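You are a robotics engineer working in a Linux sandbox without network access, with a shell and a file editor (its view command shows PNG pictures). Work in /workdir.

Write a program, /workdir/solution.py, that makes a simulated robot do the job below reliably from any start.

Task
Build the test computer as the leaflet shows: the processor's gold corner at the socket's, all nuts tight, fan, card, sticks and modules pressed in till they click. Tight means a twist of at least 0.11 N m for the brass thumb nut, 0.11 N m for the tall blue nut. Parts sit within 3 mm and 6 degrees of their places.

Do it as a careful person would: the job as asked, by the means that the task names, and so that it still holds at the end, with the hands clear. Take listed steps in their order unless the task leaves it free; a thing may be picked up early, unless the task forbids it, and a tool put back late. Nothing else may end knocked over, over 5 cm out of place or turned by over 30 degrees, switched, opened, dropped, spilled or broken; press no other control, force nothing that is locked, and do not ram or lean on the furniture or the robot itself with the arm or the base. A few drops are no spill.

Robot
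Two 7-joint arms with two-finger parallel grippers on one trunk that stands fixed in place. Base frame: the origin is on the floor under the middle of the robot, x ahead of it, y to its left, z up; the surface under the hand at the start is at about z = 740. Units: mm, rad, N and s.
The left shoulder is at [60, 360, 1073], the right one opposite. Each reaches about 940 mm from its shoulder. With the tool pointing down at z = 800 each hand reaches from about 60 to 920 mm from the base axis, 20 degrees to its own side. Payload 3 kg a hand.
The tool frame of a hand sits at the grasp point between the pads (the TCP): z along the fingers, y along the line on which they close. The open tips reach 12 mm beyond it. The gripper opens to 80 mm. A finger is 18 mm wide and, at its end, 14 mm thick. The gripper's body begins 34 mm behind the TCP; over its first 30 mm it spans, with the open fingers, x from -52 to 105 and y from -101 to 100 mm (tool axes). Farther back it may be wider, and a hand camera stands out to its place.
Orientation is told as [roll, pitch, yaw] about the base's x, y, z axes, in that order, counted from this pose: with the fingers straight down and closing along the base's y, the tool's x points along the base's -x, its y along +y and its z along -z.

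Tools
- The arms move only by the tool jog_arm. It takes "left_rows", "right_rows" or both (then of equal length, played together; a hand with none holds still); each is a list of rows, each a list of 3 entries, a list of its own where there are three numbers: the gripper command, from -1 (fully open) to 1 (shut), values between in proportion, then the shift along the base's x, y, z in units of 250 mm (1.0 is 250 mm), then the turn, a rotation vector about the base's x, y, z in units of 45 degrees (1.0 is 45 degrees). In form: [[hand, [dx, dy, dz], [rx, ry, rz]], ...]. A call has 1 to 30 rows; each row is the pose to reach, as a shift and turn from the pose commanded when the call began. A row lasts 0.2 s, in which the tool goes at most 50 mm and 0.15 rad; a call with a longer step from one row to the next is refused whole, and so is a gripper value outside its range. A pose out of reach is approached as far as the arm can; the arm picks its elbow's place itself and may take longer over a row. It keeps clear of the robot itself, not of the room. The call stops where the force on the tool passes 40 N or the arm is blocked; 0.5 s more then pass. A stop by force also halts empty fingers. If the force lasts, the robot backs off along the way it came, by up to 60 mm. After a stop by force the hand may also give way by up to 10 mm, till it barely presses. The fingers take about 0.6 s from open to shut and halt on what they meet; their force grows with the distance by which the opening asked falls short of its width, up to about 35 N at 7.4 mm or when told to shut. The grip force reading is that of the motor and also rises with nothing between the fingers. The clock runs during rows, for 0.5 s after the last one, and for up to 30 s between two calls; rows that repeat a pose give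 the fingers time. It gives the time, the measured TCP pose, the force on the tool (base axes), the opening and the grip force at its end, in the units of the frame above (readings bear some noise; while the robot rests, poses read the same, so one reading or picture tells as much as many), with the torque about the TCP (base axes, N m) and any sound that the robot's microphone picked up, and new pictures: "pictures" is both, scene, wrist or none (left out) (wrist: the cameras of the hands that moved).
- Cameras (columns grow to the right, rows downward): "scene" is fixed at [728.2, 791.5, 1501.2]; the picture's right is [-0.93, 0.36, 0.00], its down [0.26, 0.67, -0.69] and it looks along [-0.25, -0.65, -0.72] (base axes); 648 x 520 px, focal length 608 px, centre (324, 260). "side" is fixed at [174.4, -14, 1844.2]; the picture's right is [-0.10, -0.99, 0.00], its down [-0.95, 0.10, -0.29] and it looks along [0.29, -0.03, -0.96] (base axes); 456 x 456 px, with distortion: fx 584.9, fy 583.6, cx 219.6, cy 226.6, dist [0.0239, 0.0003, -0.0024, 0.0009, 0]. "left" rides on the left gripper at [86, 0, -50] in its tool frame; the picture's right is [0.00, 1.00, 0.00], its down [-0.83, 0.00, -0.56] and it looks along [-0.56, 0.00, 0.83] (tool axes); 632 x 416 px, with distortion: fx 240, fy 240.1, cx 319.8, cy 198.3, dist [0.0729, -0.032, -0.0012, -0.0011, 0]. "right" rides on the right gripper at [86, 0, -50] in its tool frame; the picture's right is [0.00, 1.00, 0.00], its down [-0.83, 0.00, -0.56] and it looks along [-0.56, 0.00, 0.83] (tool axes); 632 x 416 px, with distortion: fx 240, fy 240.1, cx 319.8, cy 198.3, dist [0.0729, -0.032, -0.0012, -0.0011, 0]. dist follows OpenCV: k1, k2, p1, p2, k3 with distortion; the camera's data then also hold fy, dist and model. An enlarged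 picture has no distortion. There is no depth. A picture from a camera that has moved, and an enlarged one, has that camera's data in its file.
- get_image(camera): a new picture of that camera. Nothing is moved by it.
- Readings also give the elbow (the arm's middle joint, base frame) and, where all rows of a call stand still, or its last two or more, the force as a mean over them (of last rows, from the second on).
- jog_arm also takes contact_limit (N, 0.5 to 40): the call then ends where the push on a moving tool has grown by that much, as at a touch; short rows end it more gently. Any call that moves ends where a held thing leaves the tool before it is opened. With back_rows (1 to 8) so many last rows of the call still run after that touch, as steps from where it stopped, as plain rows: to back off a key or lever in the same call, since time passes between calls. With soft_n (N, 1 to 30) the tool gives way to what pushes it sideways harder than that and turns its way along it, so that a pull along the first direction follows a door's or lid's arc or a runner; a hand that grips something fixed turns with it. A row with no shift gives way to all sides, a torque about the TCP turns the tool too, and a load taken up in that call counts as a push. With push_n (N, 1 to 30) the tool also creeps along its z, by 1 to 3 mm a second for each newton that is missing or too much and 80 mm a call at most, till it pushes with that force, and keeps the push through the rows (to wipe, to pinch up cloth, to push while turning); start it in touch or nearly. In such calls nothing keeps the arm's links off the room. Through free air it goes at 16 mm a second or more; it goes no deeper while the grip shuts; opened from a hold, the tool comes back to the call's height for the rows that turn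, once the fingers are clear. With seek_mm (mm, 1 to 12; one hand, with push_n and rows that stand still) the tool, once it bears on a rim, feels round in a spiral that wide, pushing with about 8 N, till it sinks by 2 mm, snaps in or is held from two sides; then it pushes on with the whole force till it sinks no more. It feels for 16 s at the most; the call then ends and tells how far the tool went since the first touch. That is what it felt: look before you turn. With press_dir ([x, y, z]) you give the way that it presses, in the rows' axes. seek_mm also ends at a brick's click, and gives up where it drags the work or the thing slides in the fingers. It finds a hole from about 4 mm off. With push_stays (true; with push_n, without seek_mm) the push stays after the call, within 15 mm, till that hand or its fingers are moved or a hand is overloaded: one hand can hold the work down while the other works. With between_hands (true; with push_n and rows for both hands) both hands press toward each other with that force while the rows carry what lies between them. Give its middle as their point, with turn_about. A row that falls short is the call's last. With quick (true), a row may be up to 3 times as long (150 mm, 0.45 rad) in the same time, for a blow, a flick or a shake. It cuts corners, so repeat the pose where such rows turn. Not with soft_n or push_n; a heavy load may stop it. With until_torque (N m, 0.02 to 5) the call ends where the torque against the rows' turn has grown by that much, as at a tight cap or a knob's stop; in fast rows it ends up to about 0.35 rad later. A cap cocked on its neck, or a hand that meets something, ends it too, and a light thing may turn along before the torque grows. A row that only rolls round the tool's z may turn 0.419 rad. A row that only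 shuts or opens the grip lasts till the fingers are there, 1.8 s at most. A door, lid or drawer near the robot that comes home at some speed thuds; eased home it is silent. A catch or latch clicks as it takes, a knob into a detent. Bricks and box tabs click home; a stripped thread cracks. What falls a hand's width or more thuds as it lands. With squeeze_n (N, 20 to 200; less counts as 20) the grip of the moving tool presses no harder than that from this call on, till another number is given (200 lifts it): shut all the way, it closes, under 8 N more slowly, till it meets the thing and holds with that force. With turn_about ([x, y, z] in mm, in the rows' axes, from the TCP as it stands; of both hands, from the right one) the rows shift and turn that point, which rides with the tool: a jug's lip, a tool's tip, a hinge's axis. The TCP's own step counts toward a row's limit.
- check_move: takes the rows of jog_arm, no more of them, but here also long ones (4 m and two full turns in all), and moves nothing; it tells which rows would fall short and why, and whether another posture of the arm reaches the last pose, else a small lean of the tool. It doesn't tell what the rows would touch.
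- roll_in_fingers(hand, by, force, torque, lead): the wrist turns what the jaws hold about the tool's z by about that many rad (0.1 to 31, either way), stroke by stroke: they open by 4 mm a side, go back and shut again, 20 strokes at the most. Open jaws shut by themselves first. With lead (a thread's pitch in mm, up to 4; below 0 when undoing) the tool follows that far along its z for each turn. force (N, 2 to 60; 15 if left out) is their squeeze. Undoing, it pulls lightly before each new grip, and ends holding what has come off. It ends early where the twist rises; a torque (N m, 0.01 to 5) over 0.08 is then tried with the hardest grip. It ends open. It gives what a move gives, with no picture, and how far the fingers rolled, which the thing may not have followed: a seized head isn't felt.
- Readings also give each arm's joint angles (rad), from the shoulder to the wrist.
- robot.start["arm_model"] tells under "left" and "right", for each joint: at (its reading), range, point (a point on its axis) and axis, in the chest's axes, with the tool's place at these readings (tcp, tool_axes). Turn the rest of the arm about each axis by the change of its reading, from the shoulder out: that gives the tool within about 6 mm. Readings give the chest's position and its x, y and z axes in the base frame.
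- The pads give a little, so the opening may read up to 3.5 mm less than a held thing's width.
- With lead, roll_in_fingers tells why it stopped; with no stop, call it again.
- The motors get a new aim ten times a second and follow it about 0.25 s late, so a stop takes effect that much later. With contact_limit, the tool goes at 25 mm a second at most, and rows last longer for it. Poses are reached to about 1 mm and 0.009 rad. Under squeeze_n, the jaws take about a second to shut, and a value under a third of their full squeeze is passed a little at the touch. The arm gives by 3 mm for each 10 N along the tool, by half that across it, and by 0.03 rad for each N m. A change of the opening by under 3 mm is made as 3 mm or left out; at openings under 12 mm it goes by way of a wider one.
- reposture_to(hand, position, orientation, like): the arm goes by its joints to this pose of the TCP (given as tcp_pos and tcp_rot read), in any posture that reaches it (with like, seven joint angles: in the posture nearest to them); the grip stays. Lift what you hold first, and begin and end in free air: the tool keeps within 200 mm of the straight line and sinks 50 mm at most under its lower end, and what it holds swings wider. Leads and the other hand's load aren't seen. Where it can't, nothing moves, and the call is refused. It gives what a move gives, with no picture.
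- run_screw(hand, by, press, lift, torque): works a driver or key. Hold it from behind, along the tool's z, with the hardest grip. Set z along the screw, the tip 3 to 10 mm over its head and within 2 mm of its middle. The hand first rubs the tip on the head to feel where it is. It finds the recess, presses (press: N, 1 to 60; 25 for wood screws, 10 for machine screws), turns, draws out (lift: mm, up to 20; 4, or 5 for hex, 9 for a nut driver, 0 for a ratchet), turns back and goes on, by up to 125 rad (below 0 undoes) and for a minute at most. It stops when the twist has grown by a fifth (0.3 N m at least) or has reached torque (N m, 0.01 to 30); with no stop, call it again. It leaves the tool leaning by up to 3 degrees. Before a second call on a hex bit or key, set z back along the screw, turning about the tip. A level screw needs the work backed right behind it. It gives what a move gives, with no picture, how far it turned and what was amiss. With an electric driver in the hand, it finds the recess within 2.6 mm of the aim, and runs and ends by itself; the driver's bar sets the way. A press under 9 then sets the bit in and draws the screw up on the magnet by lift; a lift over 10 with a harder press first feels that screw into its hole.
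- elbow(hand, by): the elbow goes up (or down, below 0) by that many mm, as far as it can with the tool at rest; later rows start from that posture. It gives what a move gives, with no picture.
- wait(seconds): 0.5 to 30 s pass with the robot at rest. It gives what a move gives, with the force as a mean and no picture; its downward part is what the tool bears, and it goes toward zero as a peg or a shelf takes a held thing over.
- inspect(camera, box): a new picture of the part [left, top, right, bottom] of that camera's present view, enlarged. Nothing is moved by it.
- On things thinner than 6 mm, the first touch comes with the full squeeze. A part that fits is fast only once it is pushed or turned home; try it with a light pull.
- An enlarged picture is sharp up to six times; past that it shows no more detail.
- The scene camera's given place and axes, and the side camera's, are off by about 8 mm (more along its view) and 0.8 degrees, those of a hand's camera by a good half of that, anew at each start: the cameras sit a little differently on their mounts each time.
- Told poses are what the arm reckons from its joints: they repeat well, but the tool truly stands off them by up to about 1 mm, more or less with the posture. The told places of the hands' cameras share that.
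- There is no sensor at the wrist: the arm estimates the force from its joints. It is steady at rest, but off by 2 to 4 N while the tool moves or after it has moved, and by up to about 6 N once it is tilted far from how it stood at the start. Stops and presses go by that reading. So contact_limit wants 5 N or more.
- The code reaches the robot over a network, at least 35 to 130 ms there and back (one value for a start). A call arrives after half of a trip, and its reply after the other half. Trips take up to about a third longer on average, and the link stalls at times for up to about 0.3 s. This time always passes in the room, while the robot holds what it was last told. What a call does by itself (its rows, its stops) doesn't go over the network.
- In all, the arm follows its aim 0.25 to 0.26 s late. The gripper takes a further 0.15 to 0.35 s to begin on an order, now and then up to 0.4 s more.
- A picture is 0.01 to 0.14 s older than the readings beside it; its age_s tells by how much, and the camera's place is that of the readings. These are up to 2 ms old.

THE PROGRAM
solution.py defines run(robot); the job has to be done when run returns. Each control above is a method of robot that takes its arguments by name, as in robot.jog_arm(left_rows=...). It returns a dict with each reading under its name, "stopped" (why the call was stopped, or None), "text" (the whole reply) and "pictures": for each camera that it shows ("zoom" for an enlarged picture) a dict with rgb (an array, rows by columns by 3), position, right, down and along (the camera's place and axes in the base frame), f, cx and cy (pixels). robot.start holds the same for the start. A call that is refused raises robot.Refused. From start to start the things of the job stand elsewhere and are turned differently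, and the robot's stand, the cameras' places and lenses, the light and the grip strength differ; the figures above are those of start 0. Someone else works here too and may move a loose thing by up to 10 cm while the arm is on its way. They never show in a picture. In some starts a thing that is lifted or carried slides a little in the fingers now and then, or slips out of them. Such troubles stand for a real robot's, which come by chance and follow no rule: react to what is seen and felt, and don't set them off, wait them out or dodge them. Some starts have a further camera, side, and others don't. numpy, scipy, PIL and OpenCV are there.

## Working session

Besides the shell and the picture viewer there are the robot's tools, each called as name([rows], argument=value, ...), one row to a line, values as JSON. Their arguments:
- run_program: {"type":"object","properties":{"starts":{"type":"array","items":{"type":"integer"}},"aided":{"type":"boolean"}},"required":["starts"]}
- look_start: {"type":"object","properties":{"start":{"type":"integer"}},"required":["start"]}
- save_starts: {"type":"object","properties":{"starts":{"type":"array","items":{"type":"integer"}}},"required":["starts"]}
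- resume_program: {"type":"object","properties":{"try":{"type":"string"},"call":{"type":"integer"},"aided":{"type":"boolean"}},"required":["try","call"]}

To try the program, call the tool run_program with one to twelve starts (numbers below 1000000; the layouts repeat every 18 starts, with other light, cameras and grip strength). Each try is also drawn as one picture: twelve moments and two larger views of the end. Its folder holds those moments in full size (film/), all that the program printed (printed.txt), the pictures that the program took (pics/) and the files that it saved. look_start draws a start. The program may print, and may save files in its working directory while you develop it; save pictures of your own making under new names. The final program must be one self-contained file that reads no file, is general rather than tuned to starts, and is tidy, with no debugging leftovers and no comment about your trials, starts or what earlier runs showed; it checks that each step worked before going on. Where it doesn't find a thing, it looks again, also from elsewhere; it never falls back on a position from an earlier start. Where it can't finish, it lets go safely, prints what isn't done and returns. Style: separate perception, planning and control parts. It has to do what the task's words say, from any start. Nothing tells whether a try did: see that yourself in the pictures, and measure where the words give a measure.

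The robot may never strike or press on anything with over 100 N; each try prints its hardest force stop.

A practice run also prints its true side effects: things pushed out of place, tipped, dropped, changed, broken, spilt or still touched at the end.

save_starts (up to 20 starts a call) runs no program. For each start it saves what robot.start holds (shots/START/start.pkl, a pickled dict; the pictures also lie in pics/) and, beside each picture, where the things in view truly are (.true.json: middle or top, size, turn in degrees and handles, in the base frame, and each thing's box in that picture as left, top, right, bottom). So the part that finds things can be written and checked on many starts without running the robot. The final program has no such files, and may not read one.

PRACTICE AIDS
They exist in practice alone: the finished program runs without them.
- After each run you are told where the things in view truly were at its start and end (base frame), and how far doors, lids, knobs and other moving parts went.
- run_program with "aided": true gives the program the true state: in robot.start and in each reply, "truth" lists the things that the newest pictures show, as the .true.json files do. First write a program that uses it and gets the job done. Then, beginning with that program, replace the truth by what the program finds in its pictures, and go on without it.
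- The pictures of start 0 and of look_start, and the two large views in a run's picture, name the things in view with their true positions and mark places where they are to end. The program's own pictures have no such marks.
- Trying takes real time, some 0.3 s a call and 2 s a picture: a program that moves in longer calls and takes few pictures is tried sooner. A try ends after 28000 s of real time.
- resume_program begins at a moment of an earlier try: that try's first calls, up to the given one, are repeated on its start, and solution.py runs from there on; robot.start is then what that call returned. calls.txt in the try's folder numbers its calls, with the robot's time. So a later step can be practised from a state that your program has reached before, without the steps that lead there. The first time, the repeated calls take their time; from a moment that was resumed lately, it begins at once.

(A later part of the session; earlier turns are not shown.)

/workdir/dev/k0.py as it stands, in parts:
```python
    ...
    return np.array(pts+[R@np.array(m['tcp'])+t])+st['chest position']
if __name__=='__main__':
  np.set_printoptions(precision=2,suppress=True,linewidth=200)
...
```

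View /workdir/v/m.png

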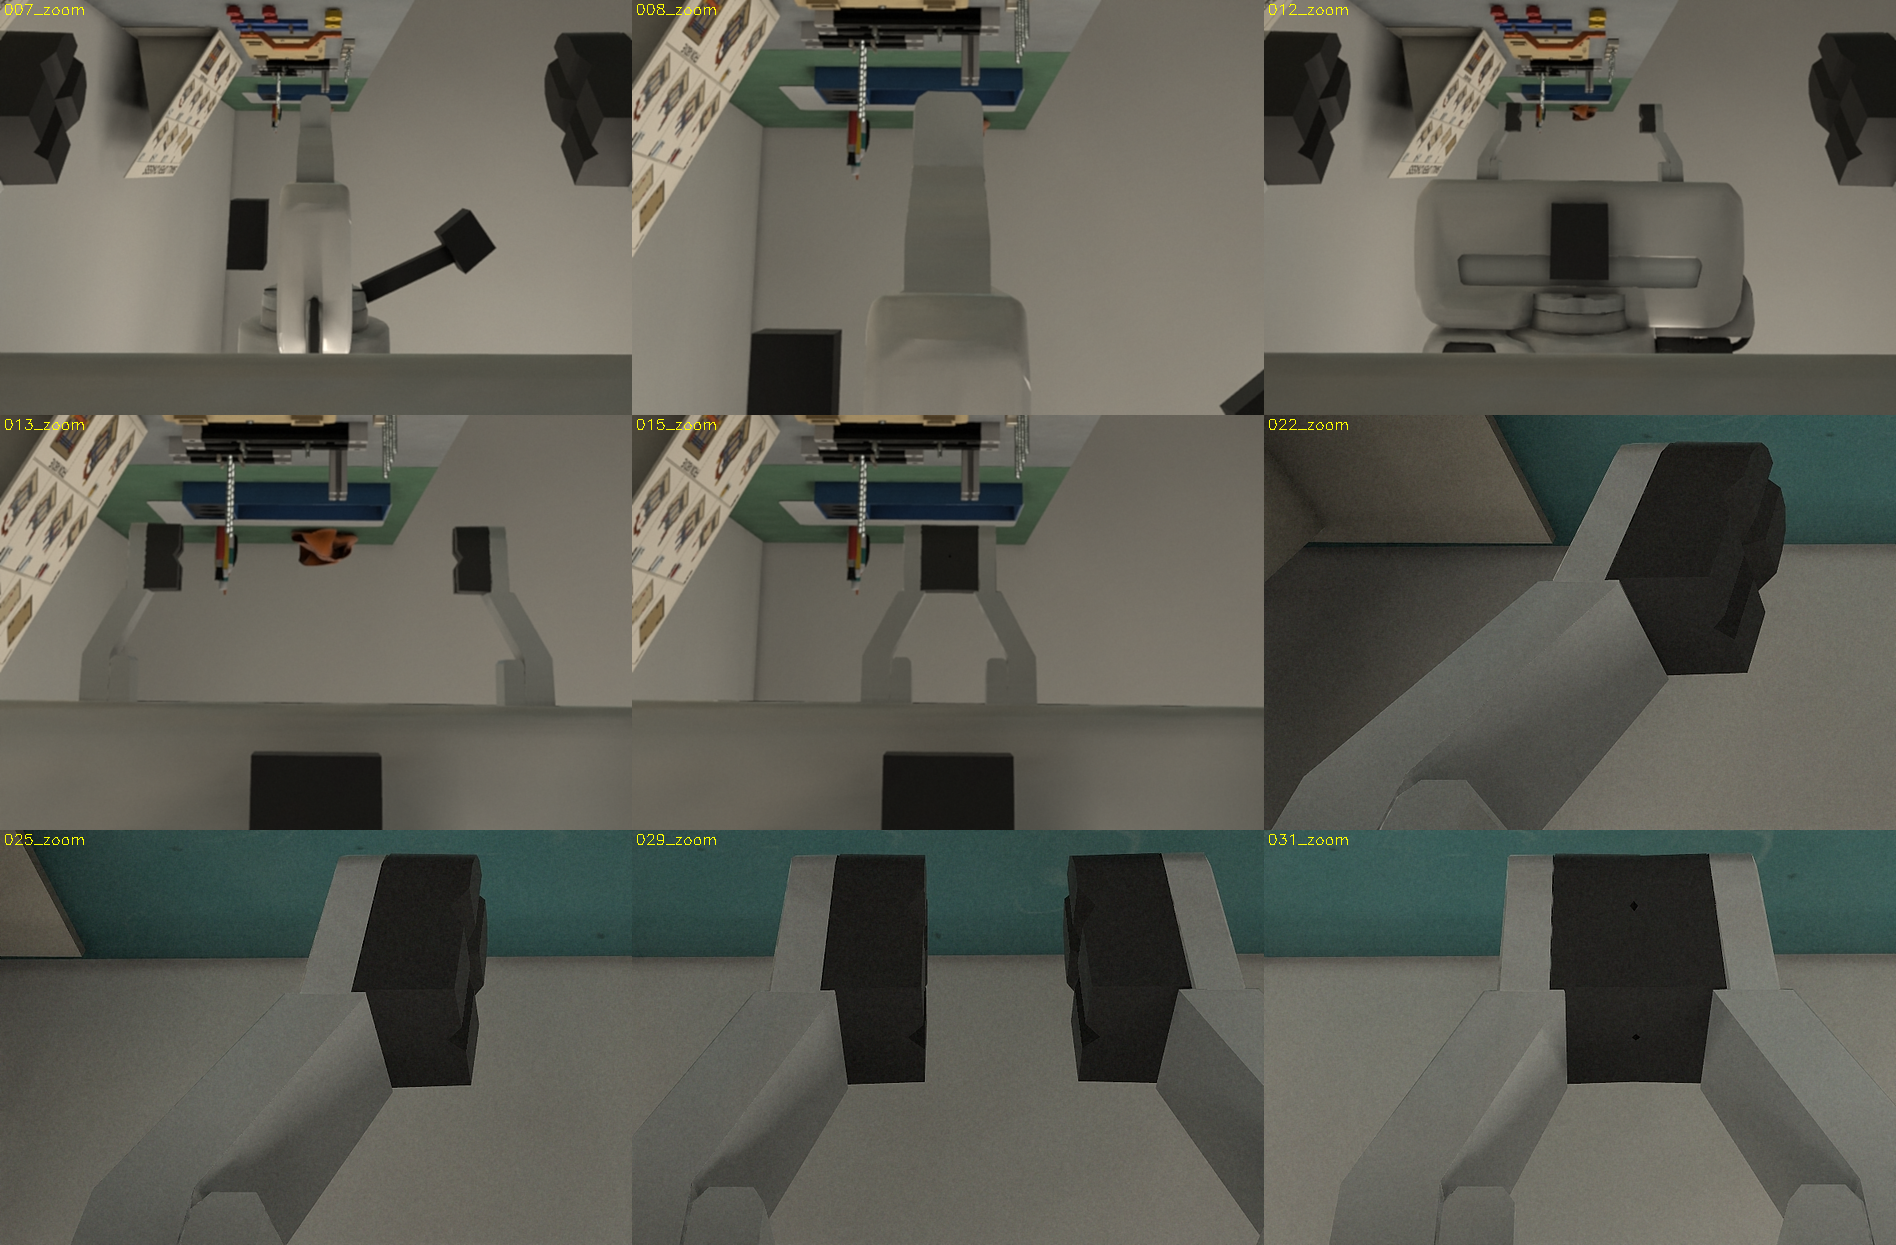

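```bash
cd /workdir; cat > dev/c0.py <<'EOF'
import numpy as np,pickle
from scipy.spatial.transform import Rotation as Rot
np.set_printoptions(precision=2,suppress=True,linewidth=200)
for run in ('006_start0','006_start18'):
  for p in pickle.load(open(f'runs/{run}/log.pkl','rb')):
    C=np.array([p['right'],p['down'],p['along']]).T
    M=p['R'].T@C
    N=np.array([[0,1,0],[-0.829,0,-0.5592],[-0.5592,0,0.829]]).T
    if p['tag'] in('hand','finger') and p['f']<900: continue
    print(p['cam'],p['tag'],p['R'].T@(p['position']-p['tcp']),np.degrees(Rot.from_matrix(M@N.T).as_rotvec()),p['f'],p['cx'],p['cy'],p['w'])
EOF
python3 dev/c0.py
```

```text
right hand [ 84.81   0.27 -50.52] [-0.11 -0.26 -0.02] 1444.4 308.6 -448.1 80.0
right hand [ 84.5    0.37 -50.46] [-0.11 -0.26 -0.03] 1444.4 308.6 -448.1 80.0
right hand [ 84.64   0.47 -50.42] [-0.11 -0.26 -0.02] 1444.4 308.6 -448.1 80.0
left finger [ 85.91   1.16 -49.67] [-0.09 -0.1  -0.08] 944.9 817.2 -265.0 80.0
left finger [ 85.91   1.16 -49.67] [-0.09 -0.1  -0.08] 945.8 -188.2 -266.0 80.0
left finger [ 85.91   1.16 -49.77] [-0.09 -0.1  -0.08] 946.2 611.6 -267.4 40.0
left finger [ 85.91   1.16 -49.77] [-0.09 -0.1  -0.08] 936.6 22.3 -262.7 40.0
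left finger [ 85.91   1.16 -49.77] [-0.09 -0.1  -0.08] 931.0 316.5 -261.6 16.0
left finger [ 85.91   1.16 -49.77] [-0.09 -0.1  -0.08] 931.0 316.5 -261.6 0.0
left fingerfull [ 85.91   1.16 -49.77] [-0.09 -0.1  -0.08] 240.0 319.8 198.3 0.0
left yaw [ 85.64   1.6  -49.55] [-0.13 -0.18  0.06] 506.6 318.0 289.3 80.0
left yaw [ 85.84   0.99 -49.6 ] [-0.02 -0.16 -0.03] 506.6 314.9 291.3 80.0
left yaw [ 85.8    1.23 -49.64] [ 0.06 -0.08 -0.02] 504.2 317.8 292.0 80.0
left yaw [ 85.91   1.04 -49.41] [ 0.06 -0.23  0.02] 509.0 312.9 286.7 80.0
left yaw [ 86.     1.01 -49.53] [ 0.05 -0.27 -0.02] 506.6 315.9 291.3 80.0
left yaw [ 85.98   1.21 -49.41] [-0.05 -0.29  0.04] 509.2 318.0 290.8 80.0
left yaw [ 86.17   1.2  -49.5 ] [ 0.02 -0.33 -0.  ] 506.6 319.8 289.3 80.0
left trans [ 86.17   1.2  -49.5 ] [ 0.02 -0.32 -0.  ] 506.6 319.8 289.3 80.0
left trans [ 86.17   1.2  -49.5 ] [ 0.02 -0.32 -0.  ] 506.6 319.8 289.3 80.0
left trans [ 86.17   1.2  -49.5 ] [ 0.02 -0.33 -0.  ] 506.6 319.8 289.3 80.0
left trans [ 85.95   1.23 -49.5 ] [ 0.01 -0.35  0.  ] 509.0 320.8 288.8 80.0
left trans [ 85.89   1.1  -49.5 ] [ 0.   -0.34 -0.  ] 509.0 320.8 288.8 80.0
left trans [ 86.2    1.11 -49.5 ] [ 0.   -0.33  0.01] 509.0 322.9 286.7 80.0
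left tilt [ 86.01   1.04 -49.5 ] [ 0.   -0.33  0.  ] 475.9 323.2 279.3 80.0
left tilt [ 85.75   1.15 -49.34] [ 0.05 -0.16  0.13] 524.6 314.9 205.5 80.0
left tilt [ 86.     1.37 -49.31] [-0.12 -0.3  -0.01] 524.6 313.7 209.8 80.0
left tilt [ 86.06   1.62 -49.67] [ 0.1  -0.25 -0.09] 527.3 328.3 183.3 80.0
right hand [ 84.92   0.42 -50.93] [ 0.02 -0.28  0.04] 1458.0 305.5 -451.3 79.9
right hand [ 84.92   0.32 -50.93] [ 0.01 -0.28  0.05] 1458.0 305.5 -451.3 79.9
right hand [ 84.92   0.32 -50.93] [ 0.02 -0.28  0.05] 1458.0 305.5 -451.3 79.9
left finger [ 86.01   1.34 -49.37] [-0.05 -0.24  0.06] 944.9 817.2 -265.0 79.9
left finger [ 86.01   1.34 -49.37] [-0.05 -0.24  0.06] 945.8 -188.2 -266.0 79.9
left finger [ 86.11   1.34 -49.27] [-0.05 -0.23  0.07] 946.2 611.6 -267.4 40.1
left finger [ 86.11   1.34 -49.27] [-0.05 -0.23  0.07] 936.6 22.3 -262.7 40.1
left finger [ 86.11   1.34 -49.27] [-0.05 -0.23  0.07] 931.0 316.5 -261.6 16.1
left finger [ 86.01   1.34 -49.37] [-0.05 -0.24  0.07] 931.0 316.5 -261.6 0.0
left fingerfull [ 86.01   1.34 -49.37] [-0.05 -0.24  0.07] 240.0 319.8 198.3 0.0
left yaw [ 86.     1.04 -49.47] [-0.05 -0.24  0.07] 504.2 314.0 292.0 79.9
left yaw [ 85.87   0.9  -49.63] [ 0.   -0.23  0.03] 506.6 314.9 289.3 79.9
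left yaw [ 86.     1.05 -49.76] [ 0.05 -0.19  0.03] 506.6 315.9 289.3 79.9
left yaw [ 85.75   0.69 -49.47] [-0.03 -0.19  0.12] 506.6 314.9 291.3 79.9
left yaw [ 85.8    1.15 -49.2 ] [ 0.06 -0.26  0.02] 506.6 315.9 291.3 79.9
left yaw [ 85.78   1.41 -49.27] [ 0.03 -0.22  0.09] 509.2 317.9 290.8 79.9
left yaw [ 85.91   1.03 -49.37] [-0.01 -0.26  0.11] 509.0 320.8 288.8 79.9
left trans [ 86.03   1.45 -49.82] [ 0.04 -0.25  0.1 ] 511.4 317.9 288.1 79.9
left trans [ 86.07   1.04 -49.62] [ 0.01 -0.21  0.08] 514.1 321.0 287.5 79.9
left trans [ 86.25   1.25 -49.36] [ 0.07 -0.24  0.13] 511.4 323.9 288.1 79.9
left trans [ 85.81   1.31 -49.35] [ 0.05 -0.23  0.12] 511.4 324.9 286.1 79.9
left trans [ 85.87   1.31 -49.37] [ 0.05 -0.29  0.03] 513.7 328.0 283.3 79.9
left trans [ 85.86   1.48 -49.37] [ 0.06 -0.28  0.11] 516.4 328.0 284.8 79.9
left tilt [ 86.05   1.23 -49.47] [ 0.06 -0.3   0.13] 480.2 327.0 276.2 79.9
left tilt [ 86.14   1.59 -49.63] [-0.07 -0.15  0.05] 524.6 313.7 207.7 79.9
left tilt [ 86.07   1.47 -49.59] [-0.05 -0.22  0.1 ] 524.6 313.9 207.7 79.9
left tilt [ 85.91   0.85 -49.63] [-0.01 -0.23  0.14] 527.3 328.3 183.3 79.9
```

```bash
cd /workdir; cat > dev/c0.py <<'EOF'
import numpy as np,pickle
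from scipy.spatial.transform import Rotation as Rot
np.set_printoptions(precision=2,suppress=True,linewidth=200)
for run in ('006_start0',):
  for p in pickle.load(open(f'runs/{run}/log.pkl','rb'))[14:]:
    print(p['tag'],p['tcp'],np.degrees(Rot.from_matrix(p['R']@np.diag([-1.,1,-1])).as_euler('xyz')),np.array(p['q']))
EOF
python3 dev/c0.py; tail -36 runs/006_start0/calls.txt | tr '\n' ';'
```

```text
yaw [592.9 414.4 905.1] [ 0.23 -0.17  0.4 ] [-0.05  0.21 -0.04  2.27  0.01  0.66 -0.1 ]
yaw [594.2 414.2 905.3] [ -0.17   0.   -45.09] [-0.15  0.21  0.04  2.26 -0.01  0.67 -0.88]
yaw [594.4 413.9 904.3] [  0.29  -0.23 -90.01] [-0.23  0.22  0.13  2.27 -0.04  0.65 -1.64]
yaw [594.3 415.  905. ] [  -0.29    0.4  -135.28] [-0.32  0.22  0.22  2.27 -0.09  0.66 -2.4 ]
yaw [593.9 413.4 905.3] [   0.      0.11 -179.79] [-0.41  0.22  0.31  2.27 -0.11  0.66 -3.16]
yaw [593.2 412.4 905.7] [ -0.11  -0.4  109.72] [-1.41  1.72  1.72  2.15 -1.62  1.78 -3.65]
yaw [592.9 411.7 905.2] [  0.    -0.4  109.61] [-1.41  1.72  1.72  2.15 -1.62  1.78 -3.65]
trans [592.9 411.7 905.2] [  0.    -0.4  109.61] [-1.41  1.72  1.72  2.15 -1.62  1.78 -3.65]
trans [592.9 411.7 905.2] [  0.    -0.4  109.61] [-1.41  1.72  1.72  2.15 -1.62  1.78 -3.65]
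trans [592.9 411.7 905.2] [  0.    -0.4  109.61] [-1.41  1.72  1.72  2.15 -1.62  1.78 -3.65]
trans [592.7 410.7 905.3] [  0.    -0.4  109.61] [-1.41  1.72  1.72  2.15 -1.62  1.78 -3.64]
trans [592.7 410.8 905.3] [  0.    -0.4  109.61] [-1.41  1.72  1.72  2.15 -1.62  1.78 -3.64]
trans [592.1 409.9 905.2] [  0.    -0.4  109.61] [-1.41  1.72  1.72  2.15 -1.62  1.78 -3.64]
tilt [591.8 408.7 905.4] [  0.    -0.4  109.61] [-1.41  1.72  1.72  2.15 -1.62  1.78 -3.64]
tilt [594.1 370.5 905.6] [  0.    34.32 -90.07] [-1.1   1.23  1.53  2.12 -1.63  1.87 -0.6 ]
tilt [615.9 452.3 905.3] [-0.4  33.92 59.7 ] [-1.36  1.44  1.5   1.75 -0.87  1.57  1.4 ]
tilt [584.1 412.7 909.8] [   2.41   25.1  -174.01] [ 1.29  0.56 -1.28  2.42  1.47  0.46  2.08]
27 33.6 s get_image;28 36.2 s jog_arm;29 37.4 s jog_arm;30 37.4 s inspect;31 39.5 s jog_arm;32 39.6 s inspect;33 42.3 s jog_arm;34 42.3 s inspect;35 44.3 s jog_arm;36 44.3 s inspect;37 46.3 s jog_arm;38 46.4 s inspect;39 49.6 s jog_arm;40 49.6 s inspect;41 50.4 s jog_arm;42 50.4 s inspect;43 51.2 s jog_arm;44 51.2 s inspect;45 52.0 s jog_arm;46 52.1 s inspect;47 52.8 s jog_arm;48 52.9 s inspect;49 53.6 s jog_arm;50 53.7 s inspect;51 54.4 s jog_arm;52 54.5 s inspect;53 55.2 s jog_arm;54 55.3 s inspect;55 56.0 s jog_arm;56 56.1 s inspect;57 61.5 s jog_arm;58 61.5 s inspect;59 66.5 s jog_arm;60 66.5 s inspect;61 71.8 s jog_arm;62 71.9 s inspect;
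```

```bash
cd /workdir; cat > dev/base0.py <<'EOF'
import numpy as np, pickle, time, os
from scipy.spatial.transform import Rotation as Rot
np.set_printoptions(precision=2,suppress=True,linewidth=200)
R0=np.diag([-1.,1,-1])
def rot(yaw=0,pitch=0,roll=0):
    return Rot.from_euler('ZYX',[yaw,pitch,roll],degrees=True).as_matrix()@R0
def split(R,h):
    z=R[:,2]; ax=np.cross([0,0,-1.],z); n=np.linalg.norm(ax)
    t=ax/n*np.arctan2(n,-z[2]) if n>1e-9 else np.zeros(3)
    Y=Rot.from_rotvec(-t).as_matrix()@R@R0
    y=np.arctan2(Y[1,0],Y[0,0]); mid=np.radians(-55 if h=='left' else 55)
    return (y-mid+np.pi)%(2*np.pi)-np.pi+mid,t
def join(y,t): return Rot.from_rotvec(t).as_matrix()@Rot.from_rotvec([0,0,y]).as_matrix()@R0
class A:
    def __init__(s,robot):
        s.r=robot; s.last=robot.start; s.g={'left':-1,'right':-1}; s.log=[]; s.moves=[]
    def pose(s,h):
        return np.array(s.last[h+'_tcp_pos']),Rot.from_euler('xyz',s.last[h+'_tcp_rot']).as_matrix()@R0
    def move(s,h,p=None,R=None,g=None,step=40,astep=0.12,extra=0,**kw):
        for it in range(5):
            p0,Ra=s.pose(h); q0=s.last[h+'_joint angles']
            d=(np.array(p,float)-p0) if p is not None else np.zeros(3)
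            y0,t0=split(Ra,h); y1,t1=split(R,h) if R is not None else (y0,t0)
            n=max(1,int(np.ceil(max(np.linalg.norm(d)/step,np.hypot(y1-y0,np.linalg.norm(t1-t0))/astep))))
            if g is not None: s.g[h]=g
            rows=[]
            for i in range(min(n,24)):
                f=(i+1)/n
                w=Rot.from_matrix(join(y0+f*(y1-y0),t0+f*(t1-t0))@Ra.T).as_rotvec()
                rows.append([s.g[h],list(d*f/250),list(w/(np.pi/4))])
            rows+=[rows[-1]]*min(extra,30-len(rows))
            s.last=s.r.jog_arm(**{h+'_rows':rows},pictures='none',**kw)
            s.moves.append((h,q0,rows,s.last[h+'_joint angles']))
            if n<=24 or s.last['stopped']: break
        if s.last['stopped']: print('STOP',s.last['stopped'])
        return s.last
    def shot(s,h,box=None,tag=''):
        r=s.r.get_image(camera=h) if box is None else s.r.inspect(camera=h,box=[int(round(v)) for v in box])
        p=dict(r['pictures'][h if box is None else 'zoom'])
        p['tag']=tag; p['cam']=h; p['zoom']=box is not None
        if h in s.g:
            p['tcp'],p['R']=s.pose(h); p['q']=s.last[h+'_joint angles']; p['w']=s.last[h+'_grip_width']
        p['truth']=r.get('truth')
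        s.log.append(p); return p
    def look(s,h,target,dist,yaw=0,tilt=0,**kw):
        R=rot(yaw,34.1-tilt)
        c=np.array(target,float)-dist*(R@np.array([-0.56,0,0.828]))
        return s.move(h,c-R@np.array([86,0,-50.]),R,**kw)
    def zoom(s,h,P,size,tag=''):
        p,R=s.pose(h); c=p+R@np.array([86,0,-50.]); v=R.T@(np.array(P,float)-c)
        z=v@[-0.56,0,0.828]; u=319.8+240*v[1]/z; w=198.3+240*(v@[-0.828,0,-0.56])/z
        hw=min(316,max(52.7,240*size/2/z)); hh=hw*416/632
        u=np.clip(u,hw,632-hw); w=np.clip(w,hh,416-hh)
        return s.shot(h,[u-hw,w-hh,u+hw,w+hh],tag)
    def fingers(s,h):
        for g in (-1,0,1):
            s.move(h,g=g,extra=5); w=s.last[h+'_grip_width']
            p,R=s.pose(h)
            for k in ((-1,1) if g<0.5 else (0,)):
                s.zoom(h,p+R@np.array([0,k*(w/2+8),-3]),60,'finger')
        s.move(h,g=-1,extra=5)
    def save(s,name='log.pkl'):
        pickle.dump(s.log,open(name,'wb')); pickle.dump(s.moves,open('moves.pkl','wb'))
EOF
cat > dev/e4.py <<'EOF'
def run(robot):
    a=A(robot)
    c=np.array([t for t in robot.start['truth'] if 'mainboard' in t['name']][0]['centre'])
    h='left'
    a.move('right',[450,-300,1050],rot(0))
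    a.move(h,[480,400,900],rot(0,25)); a.fingers(h)
    def go(p,R,tag):
        a.move(h,p,R); e=[]
        for k in range(3):
            pp,RR=a.pose(h); e+=list(pp-p)+[np.degrees(np.linalg.norm(Rot.from_matrix(RR@R.T).as_rotvec()))]
            if k==0: a.last=robot.wait(seconds=1)
            if k==1: a.move(h,p,R,extra=1)
        print(tag,np.array(e),np.array(a.last[h+'_joint angles']))
        a.zoom(h,c,260,tag)
    for yw in (90,45,0,-45,-90,-135,-180):
        go(c+[0,0,140],rot(yw),'yaw')
    for d in ([0,0,0],[60,0,0],[-60,0,0],[0,60,0],[0,-60,0],[0,0,80],[0,0,-50],[0,0,0]):
        go(c+[0,0,140]+d,rot(0),'trans')
    for yw,t in ((0,30),(-90,30),(60,30),(-150,20)):
        R=rot(yw,t); go(c-230*(R@np.array([-0.56,0,0.828]))-R@np.array([86,0,-50.]),R,'tilt')
    a.move(h,[450,400,1000],rot(0))
    h='right'
    a.move(h,[480,0,900],rot(0,25)); a.fingers(h)
    a.save()
EOF
cat dev/base0.py dev/e4.py > solution.py
```

```text
(no output)
```

run_program(starts=[4,9,22], aided=true)

```text
start 4: the program ran to its end; ended at 129 s after 100 calls; force stops 0; side effects: none; picture: runs/007_start4/film.png
truly, at the start (base frame, mm): small mainboard middle [658.0, 381.0, 772.0], turned 160.0 degrees; orange board spacer middle [674.0, 184.0, 747.0], turned 101.0 degrees; orange board spacer middle [560.0, 169.0, 747.0], turned 20.0 degrees; orange board spacer middle [482.0, 265.0, 747.0], turned -75.0 degrees; orange board spacer middle [807.0, 385.0, 747.0], turned -117.0 degrees; small processor middle [623.0, -160.0, 757.0], turned -90.0 degrees; heat sink middle [513.0, -330.0, 755.0], turned 109.0 degrees; brass thumb nut middle [601.0, 200.0, 747.0], turned -174.0 degrees; brass thumb nut middle [511.0, 39.0, 747.0], turned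 -104.0 degrees; brass thumb nut middle [499.0, 175.0, 747.0], turned -56.0 degrees; brass thumb nut middle [560.0, 98.0, 747.0], turned -101.0 degrees; tall blue nut middle [466.0, 41.0, 749.0], turned 121.0 degrees; tall blue nut middle [524.0, -103.0, 749.0], turned -9.0 degrees; white sink fan middle [622.0, -226.0, 752.0], turned -98.0 degrees; blue memory stick middle [767.0, -285.0, 762.0], turned -90.0 degrees; blue memory stick middle [725.0, -285.0, 762.0], turned -90.0 degrees
truly, at the end (base frame, mm): small mainboard middle [658.0, 381.0, 772.0], turned 160.0 degrees; orange board spacer middle [674.0, 184.0, 747.0], turned 101.0 degrees; orange board spacer middle [560.0, 169.0, 747.0], turned 20.0 degrees; orange board spacer middle [482.0, 265.0, 747.0], turned -75.0 degrees; orange board spacer middle [807.0, 385.0, 747.0], turned -117.0 degrees; small processor middle [623.0, -160.0, 757.0], turned -90.0 degrees; heat sink middle [513.0, -330.0, 755.0], turned 109.0 degrees; brass thumb nut middle [601.0, 200.0, 747.0], turned -174.0 degrees; brass thumb nut middle [511.0, 39.0, 747.0], turned -104.0 degrees; brass thumb nut middle [499.0, 175.0, 747.0], turned -56.0 degrees; brass thumb nut middle [560.0, 98.0, 747.0], turned -101.0 degrees; tall blue nut middle [466.0, 41.0, 749.0], turned 121.0 degrees; tall blue nut middle [524.0, -103.0, 749.0], turned -9.0 degrees; white sink fan middle [622.0, -226.0, 752.0], turned -98.0 degrees; blue memory stick middle [767.0, -285.0, 762.0], turned -90.0 degrees; blue memory stick middle [725.0, -285.0, 762.0], turned -90.0 degrees
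yaw [ 0.5  -0.2  -0.3   0.21  0.2  -0.2  -0.3   0.34  0.2   0.1   0.7   0.5 ] [ 0.14  0.36 -0.18  2.03  0.08  0.76  1.49]
yaw [ 0.   -0.1  -0.3   0.52  0.   -0.1  -0.3   0.42 -0.1  -0.1  -0.4   0.43] [ 0.02  0.35 -0.06  2.04  0.04  0.75  0.72]
yaw [ 0.   -0.2  -0.3   0.28  0.   -0.2  -0.3   0.33 -0.4   0.    0.6   0.54] [-0.09  0.35  0.05  2.03 -0.03  0.77 -0.02]
yaw [ 0.2   1.   -0.4   0.63  0.3   0.9  -0.4   0.73  0.   -0.3  -0.3   0.07] [-0.2   0.36  0.17  2.03 -0.08  0.76 -0.76]
yaw [ 0.    0.    0.6   0.61  0.1  -0.1   0.6   0.47  0.    0.   -0.7   0.42] [-0.31  0.36  0.28  2.04 -0.15  0.76 -1.5 ]
yaw [ 0.2  -0.7   0.6   0.44  0.2  -0.6   0.5   0.3  -0.3   0.9   0.5   0.34] [-0.43  0.38  0.41  2.03 -0.21  0.77 -2.26]
yaw [ 0.2  -0.1  -0.2   0.09  0.2  -0.1  -0.1   0.32  0.2  -0.1  -0.1   0.21] [-0.55  0.41  0.53  2.02 -0.29  0.78 -2.99]
trans [-0.6  -0.4  -0.4   0.31 -0.5  -0.4  -0.3   0.48 -0.1   0.8  -0.3   0.43] [-0.07  0.35  0.04  2.04 -0.02  0.75 -0.02]
trans [-0.2  -0.5   0.8   0.45 -0.1  -0.6   0.3   0.31  0.    0.6   0.3   0.33] [-0.07  0.51  0.04  1.77 -0.02  0.86 -0.02]
trans [ 0.1   0.   -0.2   0.55  0.2   0.   -0.1   0.33  0.2   0.   -0.1   0.54] [-0.08  0.2   0.04  2.26 -0.02  0.67 -0.04]
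trans [ 0.1  -0.8   0.1   0.49 -0.2  -0.2   0.2   0.24 -0.2  -0.2   0.2   0.24] [-0.14  0.37  0.01  2.01  0.    0.77 -0.13]
trans [ 0.4  -0.3  -0.2   0.54  0.4   0.3  -0.4   0.29  0.1  -0.6  -0.3   0.29] [ 0.01  0.36  0.06  2.03 -0.04  0.76  0.09]
trans [-0.6   0.2   0.5   0.26 -0.1   0.9   0.7   0.26 -0.4  -0.2  -0.4   0.26] [-0.07  0.23  0.03  1.98 -0.01  0.93 -0.03]
trans [ 0.2  -1.    0.2   0.33  0.1  -0.7   0.3   0.33  0.1   0.8   0.1   0.38] [-0.06  0.45  0.03  2.04 -0.01  0.65 -0.03]
trans [-0.8  -0.4  -0.6   0.31 -0.7  -0.3  -0.5   0.26  0.8  -0.2  -0.4   0.27] [-0.06  0.35  0.03  2.03 -0.01  0.75 -0.03]
tilt [-0.25  0.2   0.48  0.32 -0.15  0.2   0.58  0.32 -0.15  0.    0.08  0.44] [-0.04  0.78  0.02  1.26 -0.03  1.63 -0.02]
tilt [ 0.2  -0.35  0.08  0.18  0.2  -0.05 -0.02  0.14  0.2  -0.05  0.08  0.14] [ 0.03  0.41  0.12  1.95 -0.69  1.   -0.98]
tilt [-0.58  0.49 -0.72  0.18 -0.48  0.39 -0.72  0.29  0.42 -0.01  0.18  0.3 ] [-0.21  0.59  0.02  1.62  0.39  1.32  0.68]
tilt [-0.43  1.11 -0.31  0.33 -0.43  1.11 -0.41  0.4   0.07 -0.39  0.59  0.35] [-0.32  0.27  0.28  2.24 -0.64  0.39 -2.12]

start 9: the program ran to its end; ended at 135 s after 100 calls; force stops 0; side effects: none; picture: runs/007_start9/film.png
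truly, at the start (base frame, mm): small mainboard middle [581.0, 295.0, 772.0], turned -154.0 degrees; orange board spacer middle [459.0, 115.0, 747.0], turned 20.0 degrees; orange board spacer middle [525.0, 176.0, 747.0], turned 105.0 degrees; orange board spacer middle [534.0, 126.0, 747.0], turned 18.0 degrees; small processor middle [575.0, -260.0, 757.0], turned -88.0 degrees; heat sink middle [468.0, -356.0, 755.0], turned 79.0 degrees; brass thumb nut middle [480.0, 39.0, 747.0], turned -42.0 degrees; brass thumb nut middle [471.0, -85.0, 747.0], turned -22.0 degrees; brass thumb nut middle [526.0, 83.0, 747.0], turned -105.0 degrees; brass thumb nut middle [494.0, -26.0, 747.0], turned -169.0 degrees; tall blue nut middle [460.0, -129.0, 749.0], turned 179.0 degrees; tall blue nut middle [474.0, -216.0, 749.0], turned -159.0 degrees; white sink fan middle [571.0, -326.0, 752.0], turned -93.0 degrees; blue memory stick middle [717.0, -385.0, 762.0], turned -90.0 degrees; blue memory stick middle [675.0, -385.0, 762.0], turned -90.0 degrees; green network card middle [675.0, -252.0, 776.0], turned -90.0 degrees
truly, at the end (base frame, mm): small mainboard middle [581.0, 295.0, 772.0], turned -154.0 degrees; orange board spacer middle [520.0, 211.0, 747.0], turned 23.0 degrees; orange board spacer middle [459.0, 115.0, 747.0], turned 20.0 degrees; orange board spacer middle [525.0, 176.0, 747.0], turned 105.0 degrees; orange board spacer middle [534.0, 126.0, 747.0], turned 18.0 degrees; small processor middle [575.0, -260.0, 757.0], turned -88.0 degrees; heat sink middle [468.0, -356.0, 755.0], turned 79.0 degrees; brass thumb nut middle [480.0, 39.0, 747.0], turned -42.0 degrees; brass thumb nut middle [471.0, -85.0, 747.0], turned -22.0 degrees; brass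 thumb nut middle [526.0, 83.0, 747.0], turned -105.0 degrees; brass thumb nut middle [494.0, -26.0, 747.0], turned -169.0 degrees; tall blue nut middle [460.0, -129.0, 749.0], turned 179.0 degrees; tall blue nut middle [474.0, -216.0, 749.0], turned -159.0 degrees; white sink fan middle [571.0, -326.0, 752.0], turned -93.0 degrees; blue memory stick middle [717.0, -385.0, 762.0], turned -90.0 degrees; blue memory stick middle [675.0, -385.0, 762.0], turned -90.0 degrees
yaw [ 0.9   0.6  -0.3   0.3   0.2   0.1  -0.2   0.21  0.2   0.1  -0.2   0.21] [ 0.19  0.17 -0.07  2.31  0.02  0.66  1.68]
yaw [0.3  0.4  0.   0.28 0.2  0.2  0.   0.26 0.2  0.2  0.   0.26] [0.12 0.17 0.   2.3  0.   0.67 0.91]
yaw [-0.1  -0.2  -0.1   0.46 -0.1  -0.2   0.    0.4   0.   -0.2   0.    0.3 ] [ 0.05  0.17  0.08  2.3  -0.01  0.67  0.13]
yaw [-0.2  -0.3   0.    0.19 -0.2  -0.1   0.    0.15 -0.2  -0.1   0.    0.15] [-0.02  0.17  0.15  2.31 -0.04  0.67 -0.63]
yaw [0.   0.   0.2  0.33 0.   0.   0.2  0.33 0.1  0.   0.2  0.28] [-0.1   0.18  0.22  2.3  -0.07  0.67 -1.4 ]
yaw [ 0.    0.4  -0.2   0.4   0.2   0.6   0.    0.31  0.1  -0.3   0.    0.29] [-0.18  0.18  0.3   2.31 -0.08  0.67 -2.18]
yaw [-0.7   0.1  -0.2   0.5  -0.6   0.   -0.1   0.35  0.2   0.6  -0.3   0.29] [-0.26  0.19  0.38  2.3  -0.1   0.67 -2.95]
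trans [ 0.6  -0.1  -0.6   0.45  0.6  -0.1  -0.3   0.31 -0.2  -0.6  -0.2   0.26] [ 0.05  0.17  0.07  2.31 -0.02  0.66  0.14]
trans [ 0.1   0.4   0.4   0.49 -0.2   0.4   0.1   0.42  0.2  -0.4   0.1   0.11] [ 0.05  0.32  0.06  2.09 -0.03  0.73  0.13]
trans [ 0.1   0.1  -0.2   0.29  0.2   0.2  -0.1   0.33  0.1   0.    0.    0.29] [ 0.06  0.02  0.08  2.51 -0.    0.6   0.14]
trans [ 0.2   0.5   0.5   0.64 -0.1   0.2   0.3   0.54 -0.1   0.2   0.1   0.26] [-0.01  0.16  0.02  2.32 -0.    0.66  0.01]
trans [ 0.   -0.2  -0.1   0.16 -0.2   0.   -0.3   0.28 -0.1  -0.1  -0.2   0.58] [ 0.13  0.2   0.1   2.26 -0.04  0.68  0.27]
trans [ 0.6   0.1   0.6   0.51  0.5  -0.1   0.6   0.42  0.4  -0.3  -0.7   0.13] [ 0.06  0.03  0.06  2.25 -0.    0.86  0.13]
trans [-0.8   0.3  -0.1   0.13 -0.7   0.2   0.2   0.13  0.1  -0.8  -0.1   0.13] [ 0.07  0.28  0.06  2.31 -0.03  0.55  0.15]
trans [ 0.6   0.9   0.5   0.42  0.4   0.9   0.3   0.42 -0.3   0.3   0.3   0.16] [ 0.06  0.17  0.06  2.31 -0.02  0.66  0.13]
tilt [-0.75 -0.3  -0.12  0.23 -0.75 -0.2  -0.52  0.14  1.15 -0.5  -0.52  0.23] [0.05 0.53 0.06 1.69 0.02 1.45 0.1 ]
tilt [-0.9   0.55  0.48  0.13 -0.2   0.25  0.78  0.13 -0.2   0.15 -0.42  0.13] [ 0.14  0.27  0.18  2.15 -0.65  1.02 -0.81]
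tilt [ 0.02 -0.31  0.48  0.23  0.02 -0.31  0.28  0.23  0.02 -0.31  0.28  0.23] [-0.07  0.34  0.02  2.02  0.47  1.13  0.71]
tilt [-0.13  0.11  0.29  0.18 -0.03  0.01  0.39  0.44 -0.03  0.11  0.29  0.3 ] [-0.08  0.09  0.19  2.47 -0.65  0.36 -1.92]

start 22: the program ran to its end; ended at 128 s after 100 calls; force stops 0; side effects: none; picture: runs/007_start22/film.png
truly, at the start (base frame, mm): small mainboard middle [658.0, 381.0, 772.0], turned 160.0 degrees; orange board spacer middle [674.0, 184.0, 747.0], turned 101.0 degrees; orange board spacer middle [560.0, 169.0, 747.0], turned 20.0 degrees; orange board spacer middle [482.0, 265.0, 747.0], turned -75.0 degrees; orange board spacer middle [807.0, 385.0, 747.0], turned -117.0 degrees; small processor middle [623.0, -160.0, 757.0], turned -90.0 degrees; heat sink middle [513.0, -330.0, 755.0], turned 109.0 degrees; brass thumb nut middle [601.0, 200.0, 747.0], turned -174.0 degrees; brass thumb nut middle [511.0, 39.0, 747.0], turned -104.0 degrees; brass thumb nut middle [499.0, 175.0, 747.0], turned -56.0 degrees; brass thumb nut middle [560.0, 98.0, 747.0], turned -101.0 degrees; tall blue nut middle [466.0, 41.0, 749.0], turned 121.0 degrees; tall blue nut middle [524.0, -103.0, 749.0], turned -9.0 degrees; white sink fan middle [622.0, -226.0, 752.0], turned -98.0 degrees; blue memory stick middle [767.0, -285.0, 762.0], turned -90.0 degrees; blue memory stick middle [725.0, -285.0, 762.0], turned -90.0 degrees
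truly, at the end (base frame, mm): small mainboard middle [658.0, 381.0, 772.0], turned 160.0 degrees; orange board spacer middle [674.0, 184.0, 747.0], turned 101.0 degrees; orange board spacer middle [560.0, 169.0, 747.0], turned 20.0 degrees; orange board spacer middle [482.0, 265.0, 747.0], turned -75.0 degrees; orange board spacer middle [807.0, 385.0, 747.0], turned -117.0 degrees; small processor middle [623.0, -160.0, 757.0], turned -90.0 degrees; heat sink middle [513.0, -330.0, 755.0], turned 109.0 degrees; brass thumb nut middle [601.0, 200.0, 747.0], turned -174.0 degrees; brass thumb nut middle [511.0, 39.0, 747.0], turned -104.0 degrees; brass thumb nut middle [499.0, 175.0, 747.0], turned -56.0 degrees; brass thumb nut middle [560.0, 98.0, 747.0], turned -101.0 degrees; tall blue nut middle [466.0, 41.0, 749.0], turned 121.0 degrees; tall blue nut middle [524.0, -103.0, 749.0], turned -9.0 degrees; white sink fan middle [622.0, -226.0, 752.0], turned -98.0 degrees; blue memory stick middle [767.0, -285.0, 762.0], turned -90.0 degrees; blue memory stick middle [725.0, -285.0, 762.0], turned -90.0 degrees
yaw [-0.2  -0.7  -0.1   0.18 -0.2  -0.7   0.1   0.21  0.1   0.2   0.1   0.21] [ 0.13  0.36 -0.17  2.03  0.09  0.76  1.47]
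yaw [ 0.1   0.   -0.3   0.32  0.1  -0.2  -0.4   0.37  0.2   0.3  -0.3   0.33] [ 0.02  0.35 -0.06  2.03  0.04  0.76  0.73]
yaw [-0.3   0.2   0.3   0.49 -0.3   0.2   0.5   0.38 -0.3  -0.2  -0.4   0.31] [-0.09  0.35  0.05  2.03 -0.02  0.76 -0.02]
yaw [0.1  0.6  0.   0.25 0.2  0.   0.3  0.19 0.2  0.   0.3  0.19] [-0.2   0.36  0.17  2.03 -0.08  0.76 -0.77]
yaw [ 0.3   0.   -0.2   0.45  0.3   0.2   0.    0.37  0.2   0.2   0.    0.33] [-0.3   0.36  0.28  2.03 -0.15  0.76 -1.51]
yaw [-0.4  -0.2  -0.7   0.16 -0.4  -0.1  -0.5   0.29 -0.3   0.2   0.6   0.37] [-0.42  0.38  0.41  2.03 -0.21  0.77 -2.26]
yaw [ 0.5  -0.5  -0.3   0.17  0.4  -0.7  -0.1   0.26 -0.4   0.6  -0.1   0.26] [-0.54  0.4   0.53  2.03 -0.29  0.78 -2.98]
trans [ 0.4  -0.5   0.4   0.31  0.3   0.    0.7   0.31  0.3   0.2  -0.6   0.31] [-0.07  0.35  0.04  2.03 -0.03  0.76 -0.02]
trans [ 0.1  -0.7  -0.1   0.52 -0.2  -0.3   0.1   0.57  0.3  -0.2   0.4   0.42] [-0.06  0.51  0.04  1.77 -0.03  0.86 -0.01]
trans [-0.9   0.1  -0.5   0.27 -0.4   0.   -0.3   0.24 -0.4   0.   -0.3   0.24] [-0.08  0.2   0.04  2.26 -0.01  0.68 -0.04]
trans [1.1  0.   0.8  0.56 0.7  0.1  0.4  0.37 0.2  0.   0.4  0.32] [-0.14  0.36  0.    2.01 -0.01  0.77 -0.13]
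trans [-0.4  -0.5  -0.9   0.37 -0.4  -0.4  -0.7   0.32  0.5   0.6   0.3   0.42] [ 0.01  0.36  0.06  2.02 -0.02  0.76  0.07]
trans [-0.2  -0.1   0.3   0.31 -0.2  -0.3   0.2   0.24 -0.2  -0.1   0.2   0.31] [-0.07  0.23  0.03  1.98 -0.    0.93 -0.04]
trans [ 0.4   0.   -0.3   0.17  0.2   0.1  -0.3   0.17  0.2   0.1  -0.4   0.17] [-0.06  0.45  0.02  2.04 -0.02  0.66 -0.02]
trans [-0.6   0.2   0.4   0.29 -0.3   0.2   0.6   0.29 -0.3  -0.3  -0.3   0.24] [-0.06  0.35  0.02  2.04 -0.02  0.75 -0.02]
tilt [ 0.45  0.6   0.78  0.12  0.45 -0.2   0.28  0.12  0.45 -0.2   0.28  0.12] [-0.04  0.78  0.02  1.27 -0.03  1.62 -0.02]
tilt [-0.3   0.15 -0.52  0.6  -0.3   0.05 -0.52  0.58 -0.2   0.15 -0.22  0.16] [ 0.03  0.41  0.12  1.95 -0.69  1.   -0.97]
tilt [ 0.02  0.39  0.08  0.33  0.02  0.39  0.28  0.37 -0.28 -0.81  0.28  0.23] [-0.21  0.58  0.02  1.63  0.39  1.32  0.68]
tilt [-0.03 -0.59  0.69  0.4  -0.03 -0.59  0.59  0.5   0.27  0.51 -0.41  0.31] [-0.32  0.27  0.28  2.25 -0.64  0.38 -2.11]
```

```bash
cd /workdir; cat > dev/ba.py <<'EOF'
import numpy as np,pickle,cv2,sys
from scipy.spatial.transform import Rotation as Rot
from scipy.optimize import least_squares
from scipy.sparse import lil_matrix
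np.set_printoptions(precision=2,suppress=True,linewidth=200)
def K(p): return np.array([[p['f'],0,p['cx']],[0,p['f'],p['cy']],[0,0,1]])
def C(p):
    M=np.array([p['right'],p['down'],p['along']]).T; u,s,v=np.linalg.svd(M); return u@v
def build(run):
    L=[p for p in pickle.load(open(f'runs/{run}/log.pkl','rb')) if p['tag'] in('yaw','trans','tilt')]
    tb=[t for t in L[0]['truth'] if 'mainboard' in t['name']][0]; c=np.array(tb['centre']); z0=tb['foot_top_z'][0]+2
    # orthophoto tracking of small dark SMD blobs
    S=4.0;N=1100
    O=[];Hs=[]
    for p in L:
        P=K(p)@np.c_[C(p).T,-C(p).T@p['position']]
        A=np.array([[1/S,0,c[0]-N/2/S],[0,1/S,c[1]-N/2/S],[0,0,z0],[0,0,1]])
        H=P@A; Hs.append(H)
        O.append(cv2.warpPerspective(cv2.cvtColor(p['rgb'],cv2.COLOR_RGB2GRAY),H,(N,N),flags=cv2.INTER_CUBIC|cv2.WARP_INVERSE_MAP))
    ref=15
    g=O[ref].astype(np.float32)
    bh=cv2.morphologyEx(g,cv2.MORPH_BLACKHAT,np.ones((15,15),np.uint8)); cl=cv2.morphologyEx(g,cv2.MORPH_CLOSE,np.ones((15,15),np.uint8))
    n,lab,st,cen=cv2.connectedComponentsWithStats(((bh>0.4*cl)&(cl>100)).astype(np.uint8))
    pts=[cen[i] for i in range(1,n) if 12<st[i,4]<70 and max(st[i,2:4])<13]
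    obs=[]
    sift=cv2.SIFT_create(); k0,d0=sift.detectAndCompute(O[ref],None)
    for j,o in enumerate(O):
        k,d=sift.detectAndCompute(o,None)
        m=[a for a,b in cv2.BFMatcher().knnMatch(d0,d,k=2) if a.distance<0.7*b.distance]
        Hh,_=cv2.findHomography(np.float32([k0[a.queryIdx].pt for a in m]),np.float32([k[a.trainIdx].pt for a in m]),cv2.RANSAC,2)
        w=cv2.warpPerspective(o,Hh,(N,N),flags=cv2.INTER_CUBIC|cv2.WARP_INVERSE_MAP)
        for i,q in enumerate(pts):
            x,y=int(round(q[0])),int(round(q[1]))
            if min(x,y)<20 or max(x,y)>N-20: continue
            r=cv2.matchTemplate(w[y-13:y+14,x-13:x+14],O[ref][y-9:y+10,x-9:x+10],cv2.TM_CCOEFF_NORMED)
            iy,ix=np.unravel_index(r.argmax(),r.shape)
            if r.max()<0.88 or min(ix,iy)==0 or max(ix,iy)==8: continue
            dx=0.5*(r[iy,ix-1]-r[iy,ix+1])/(r[iy,ix-1]-2*r[iy,ix]+r[iy,ix+1]); dy=0.5*(r[iy-1,ix]-r[iy+1,ix])/(r[iy-1,ix]-2*r[iy,ix]+r[iy+1,ix])
            u=Hs[j]@Hh@np.array([x+ix-4+dx,y+iy-4+dy,1]); obs.append((j,i,u[0]/u[2],u[1]/u[2]))
    X=np.array([[c[0]+(round(q[0])-N/2)/S,c[1]+(round(q[1])-N/2)/S,z0] for q in pts])
    return L,X,np.array(obs),tb
def solve(L,X,obs,base,free=False,x0=None,half=0.0):
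    J=obs[:,0].astype(int);I=obs[:,1].astype(int);n=len(L)
    Rb=np.array([b[0] for b in base]);tb=np.array([b[1] for b in base])
    f=np.array([p['f'] for p in L]);cc=np.array([[p['cx'],p['cy']] for p in L])-half
    def res(v):
        Rc=Rb@Rot.from_rotvec(v[3:6]/100).as_matrix(); tc=tb+Rb@v[:3]
        e=v[7:7+6*n].reshape(n,6)*free
        Rc=Rot.from_rotvec(e[:,3:]/100).as_matrix()@Rc; tc=tc+e[:,:3]
        P=X+v[7+6*n:].reshape(-1,3)
        q=np.einsum('nji,nj->ni',Rc[J],P[I]-tc[J])
        return np.r_[(q[:,:2]/q[:,2:]*f[J,None]*(1+v[6]/100*FS)+cc[J]-obs[:,2:]).ravel(),v[7:7+6*n]*np.tile([.5,.5,.5,1.5,1.5,1.5],n),v[7+6*n:]*0.002,v[6]*0.01]
    m=7+6*n+3*len(X); v=np.zeros(m)
    for it in range(6):
        r=res(v); Jm=np.zeros((len(r),m))
        for k in range(7+6*n):
            d=np.zeros(m);d[k]=1e-4;Jm[:,k]=(res(v+d)-r)/1e-4
        for k in range(3):
            d=np.zeros(m);d[7+6*n+k::3]=1e-4; g=(res(v+d)-r)/1e-4
            Jm[np.arange(2*len(obs)),7+6*n+3*np.repeat(I,2)+k]=g[:2*len(obs)]
        Jm[2*len(obs)+6*n+np.arange(3*len(X)),7+6*n+np.arange(3*len(X))]=0.002
        w=np.ones(len(r)); 
        if it>1: w[:2*len(obs)]=1/np.sqrt(1+(r[:2*len(obs)]/0.7)**2)
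        A=Jm*w[:,None]; v-=np.linalg.solve(A.T@A+1e-9*np.eye(m),A.T@(r*w))
    r=res(v)[:2*len(obs)]
    return v,np.median(abs(r))*1.48
FS=0
NM=np.array([[0,1,0],[-0.829,0,-0.5592],[-0.5592,0,0.829]]).T
u,s,vv=np.linalg.svd(NM);NM=u@vv
if __name__=='__main__':
  for run in sys.argv[1:]:
    L,X,obs,tb=build(run); print(run,len(X),len(obs),tb['centre'],tb['foot_top_z'])
    n=len(L)
    for name,base in (('cam',[(C(p),p['position']) for p in L]),('tcp',[(p['R']@NM,p['tcp']+p['R']@[86,0,-50.]) for p in L])):
        for FS in (0,1):
            v,r=solve(L,X,obs,base); 
            v2,r2=solve(L,X,obs,base,True); e=v2[7:7+6*n].reshape(n,6)
            print(name,'fixed r',round(r,2),'free r',round(r2,2),'mount t(tool)',NM@v2[:3],'rot deg(tool)',NM@v2[3:6]*0.573,'fscale%',round(v2[6]*FS,3),'pose sd',e.std(0)*[1,1,1,.573,.573,.573],'z',np.median((X+v2[7+6*n:].reshape(-1,3))[:,2]).round(2))
    FS=0
EOF
python3 dev/ba.py 007_start4 007_start22 007_start9
```

```text
007_start4 184 2695 [658.0, 381.0, 772.0] [756.0, 787.0]
cam fixed r 0.26 free r 0.07 mount t(tool) [ 4.63  3.65 -4.52] rot deg(tool) [ 0.43 -0.48  0.18] fscale% 0.0 pose sd [0.09 0.1  0.13 0.02 0.02 0.02] z 758.65
cam fixed r 0.25 free r 0.06 mount t(tool) [ 4.72  3.66 -4.62] rot deg(tool) [ 0.44 -0.48  0.18] fscale% 0.113 pose sd [0.09 0.09 0.12 0.02 0.02 0.02] z 758.7
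tcp fixed r 0.33 free r 0.07 mount t(tool) [ 4.68  4.73 -4.21] rot deg(tool) [ 0.44 -0.68  0.06] fscale% 0.0 pose sd [0.12 0.12 0.13 0.04 0.03 0.03] z 758.67
tcp fixed r 0.32 free r 0.07 mount t(tool) [ 4.76  4.74 -4.3 ] rot deg(tool) [ 0.45 -0.68  0.06] fscale% 0.108 pose sd [0.12 0.12 0.13 0.04 0.03 0.04] z 758.71
007_start22 235 3374 [658.0, 381.0, 772.0] [756.0, 787.0]
cam fixed r 0.32 free r 0.06 mount t(tool) [-8.62 -2.32  1.23] rot deg(tool) [ 0.25 -0.26  0.21] fscale% 0.0 pose sd [0.12 0.13 0.12 0.02 0.02 0.01] z 758.31
cam fixed r 0.31 free r 0.06 mount t(tool) [-8.55 -2.31  1.15] rot deg(tool) [ 0.25 -0.26  0.21] fscale% 0.095 pose sd [0.11 0.13 0.12 0.02 0.02 0.01] z 758.38
tcp fixed r 0.32 free r 0.06 mount t(tool) [-8.24 -1.07  1.8 ] rot deg(tool) [ 0.24 -0.48  0.27] fscale% 0.0 pose sd [0.09 0.12 0.13 0.03 0.03 0.03] z 758.29
tcp fixed r 0.32 free r 0.06 mount t(tool) [-8.17 -1.06  1.73] rot deg(tool) [ 0.24 -0.48  0.27] fscale% 0.095 pose sd [0.09 0.12 0.13 0.03 0.03 0.03] z 758.36
007_start9 146 1969 [581.0, 295.0, 772.0] [756.0, 787.0]
cam fixed r 0.25 free r 0.07 mount t(tool) [-1.14  3.03  0.55] rot deg(tool) [-0.56 -0.26  0.4 ] fscale% 0.0 pose sd [0.12 0.13 0.13 0.01 0.02 0.01] z 758.29
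cam fixed r 0.24 free r 0.07 mount t(tool) [-1.    3.02  0.41] rot deg(tool) [-0.56 -0.27  0.41] fscale% 0.167 pose sd [0.12 0.12 0.14 0.01 0.01 0.01] z 758.39
tcp fixed r 0.27 free r 0.07 mount t(tool) [-1.23  4.23  0.98] rot deg(tool) [-0.58 -0.48  0.42] fscale% 0.0 pose sd [0.12 0.1  0.12 0.03 0.03 0.03] z 758.4
tcp fixed r 0.28 free r 0.07 mount t(tool) [-1.09  4.22  0.84] rot deg(tool) [-0.58 -0.49  0.43] fscale% 0.172 pose sd [0.1  0.1  0.13 0.03 0.03 0.03] z 758.5
```

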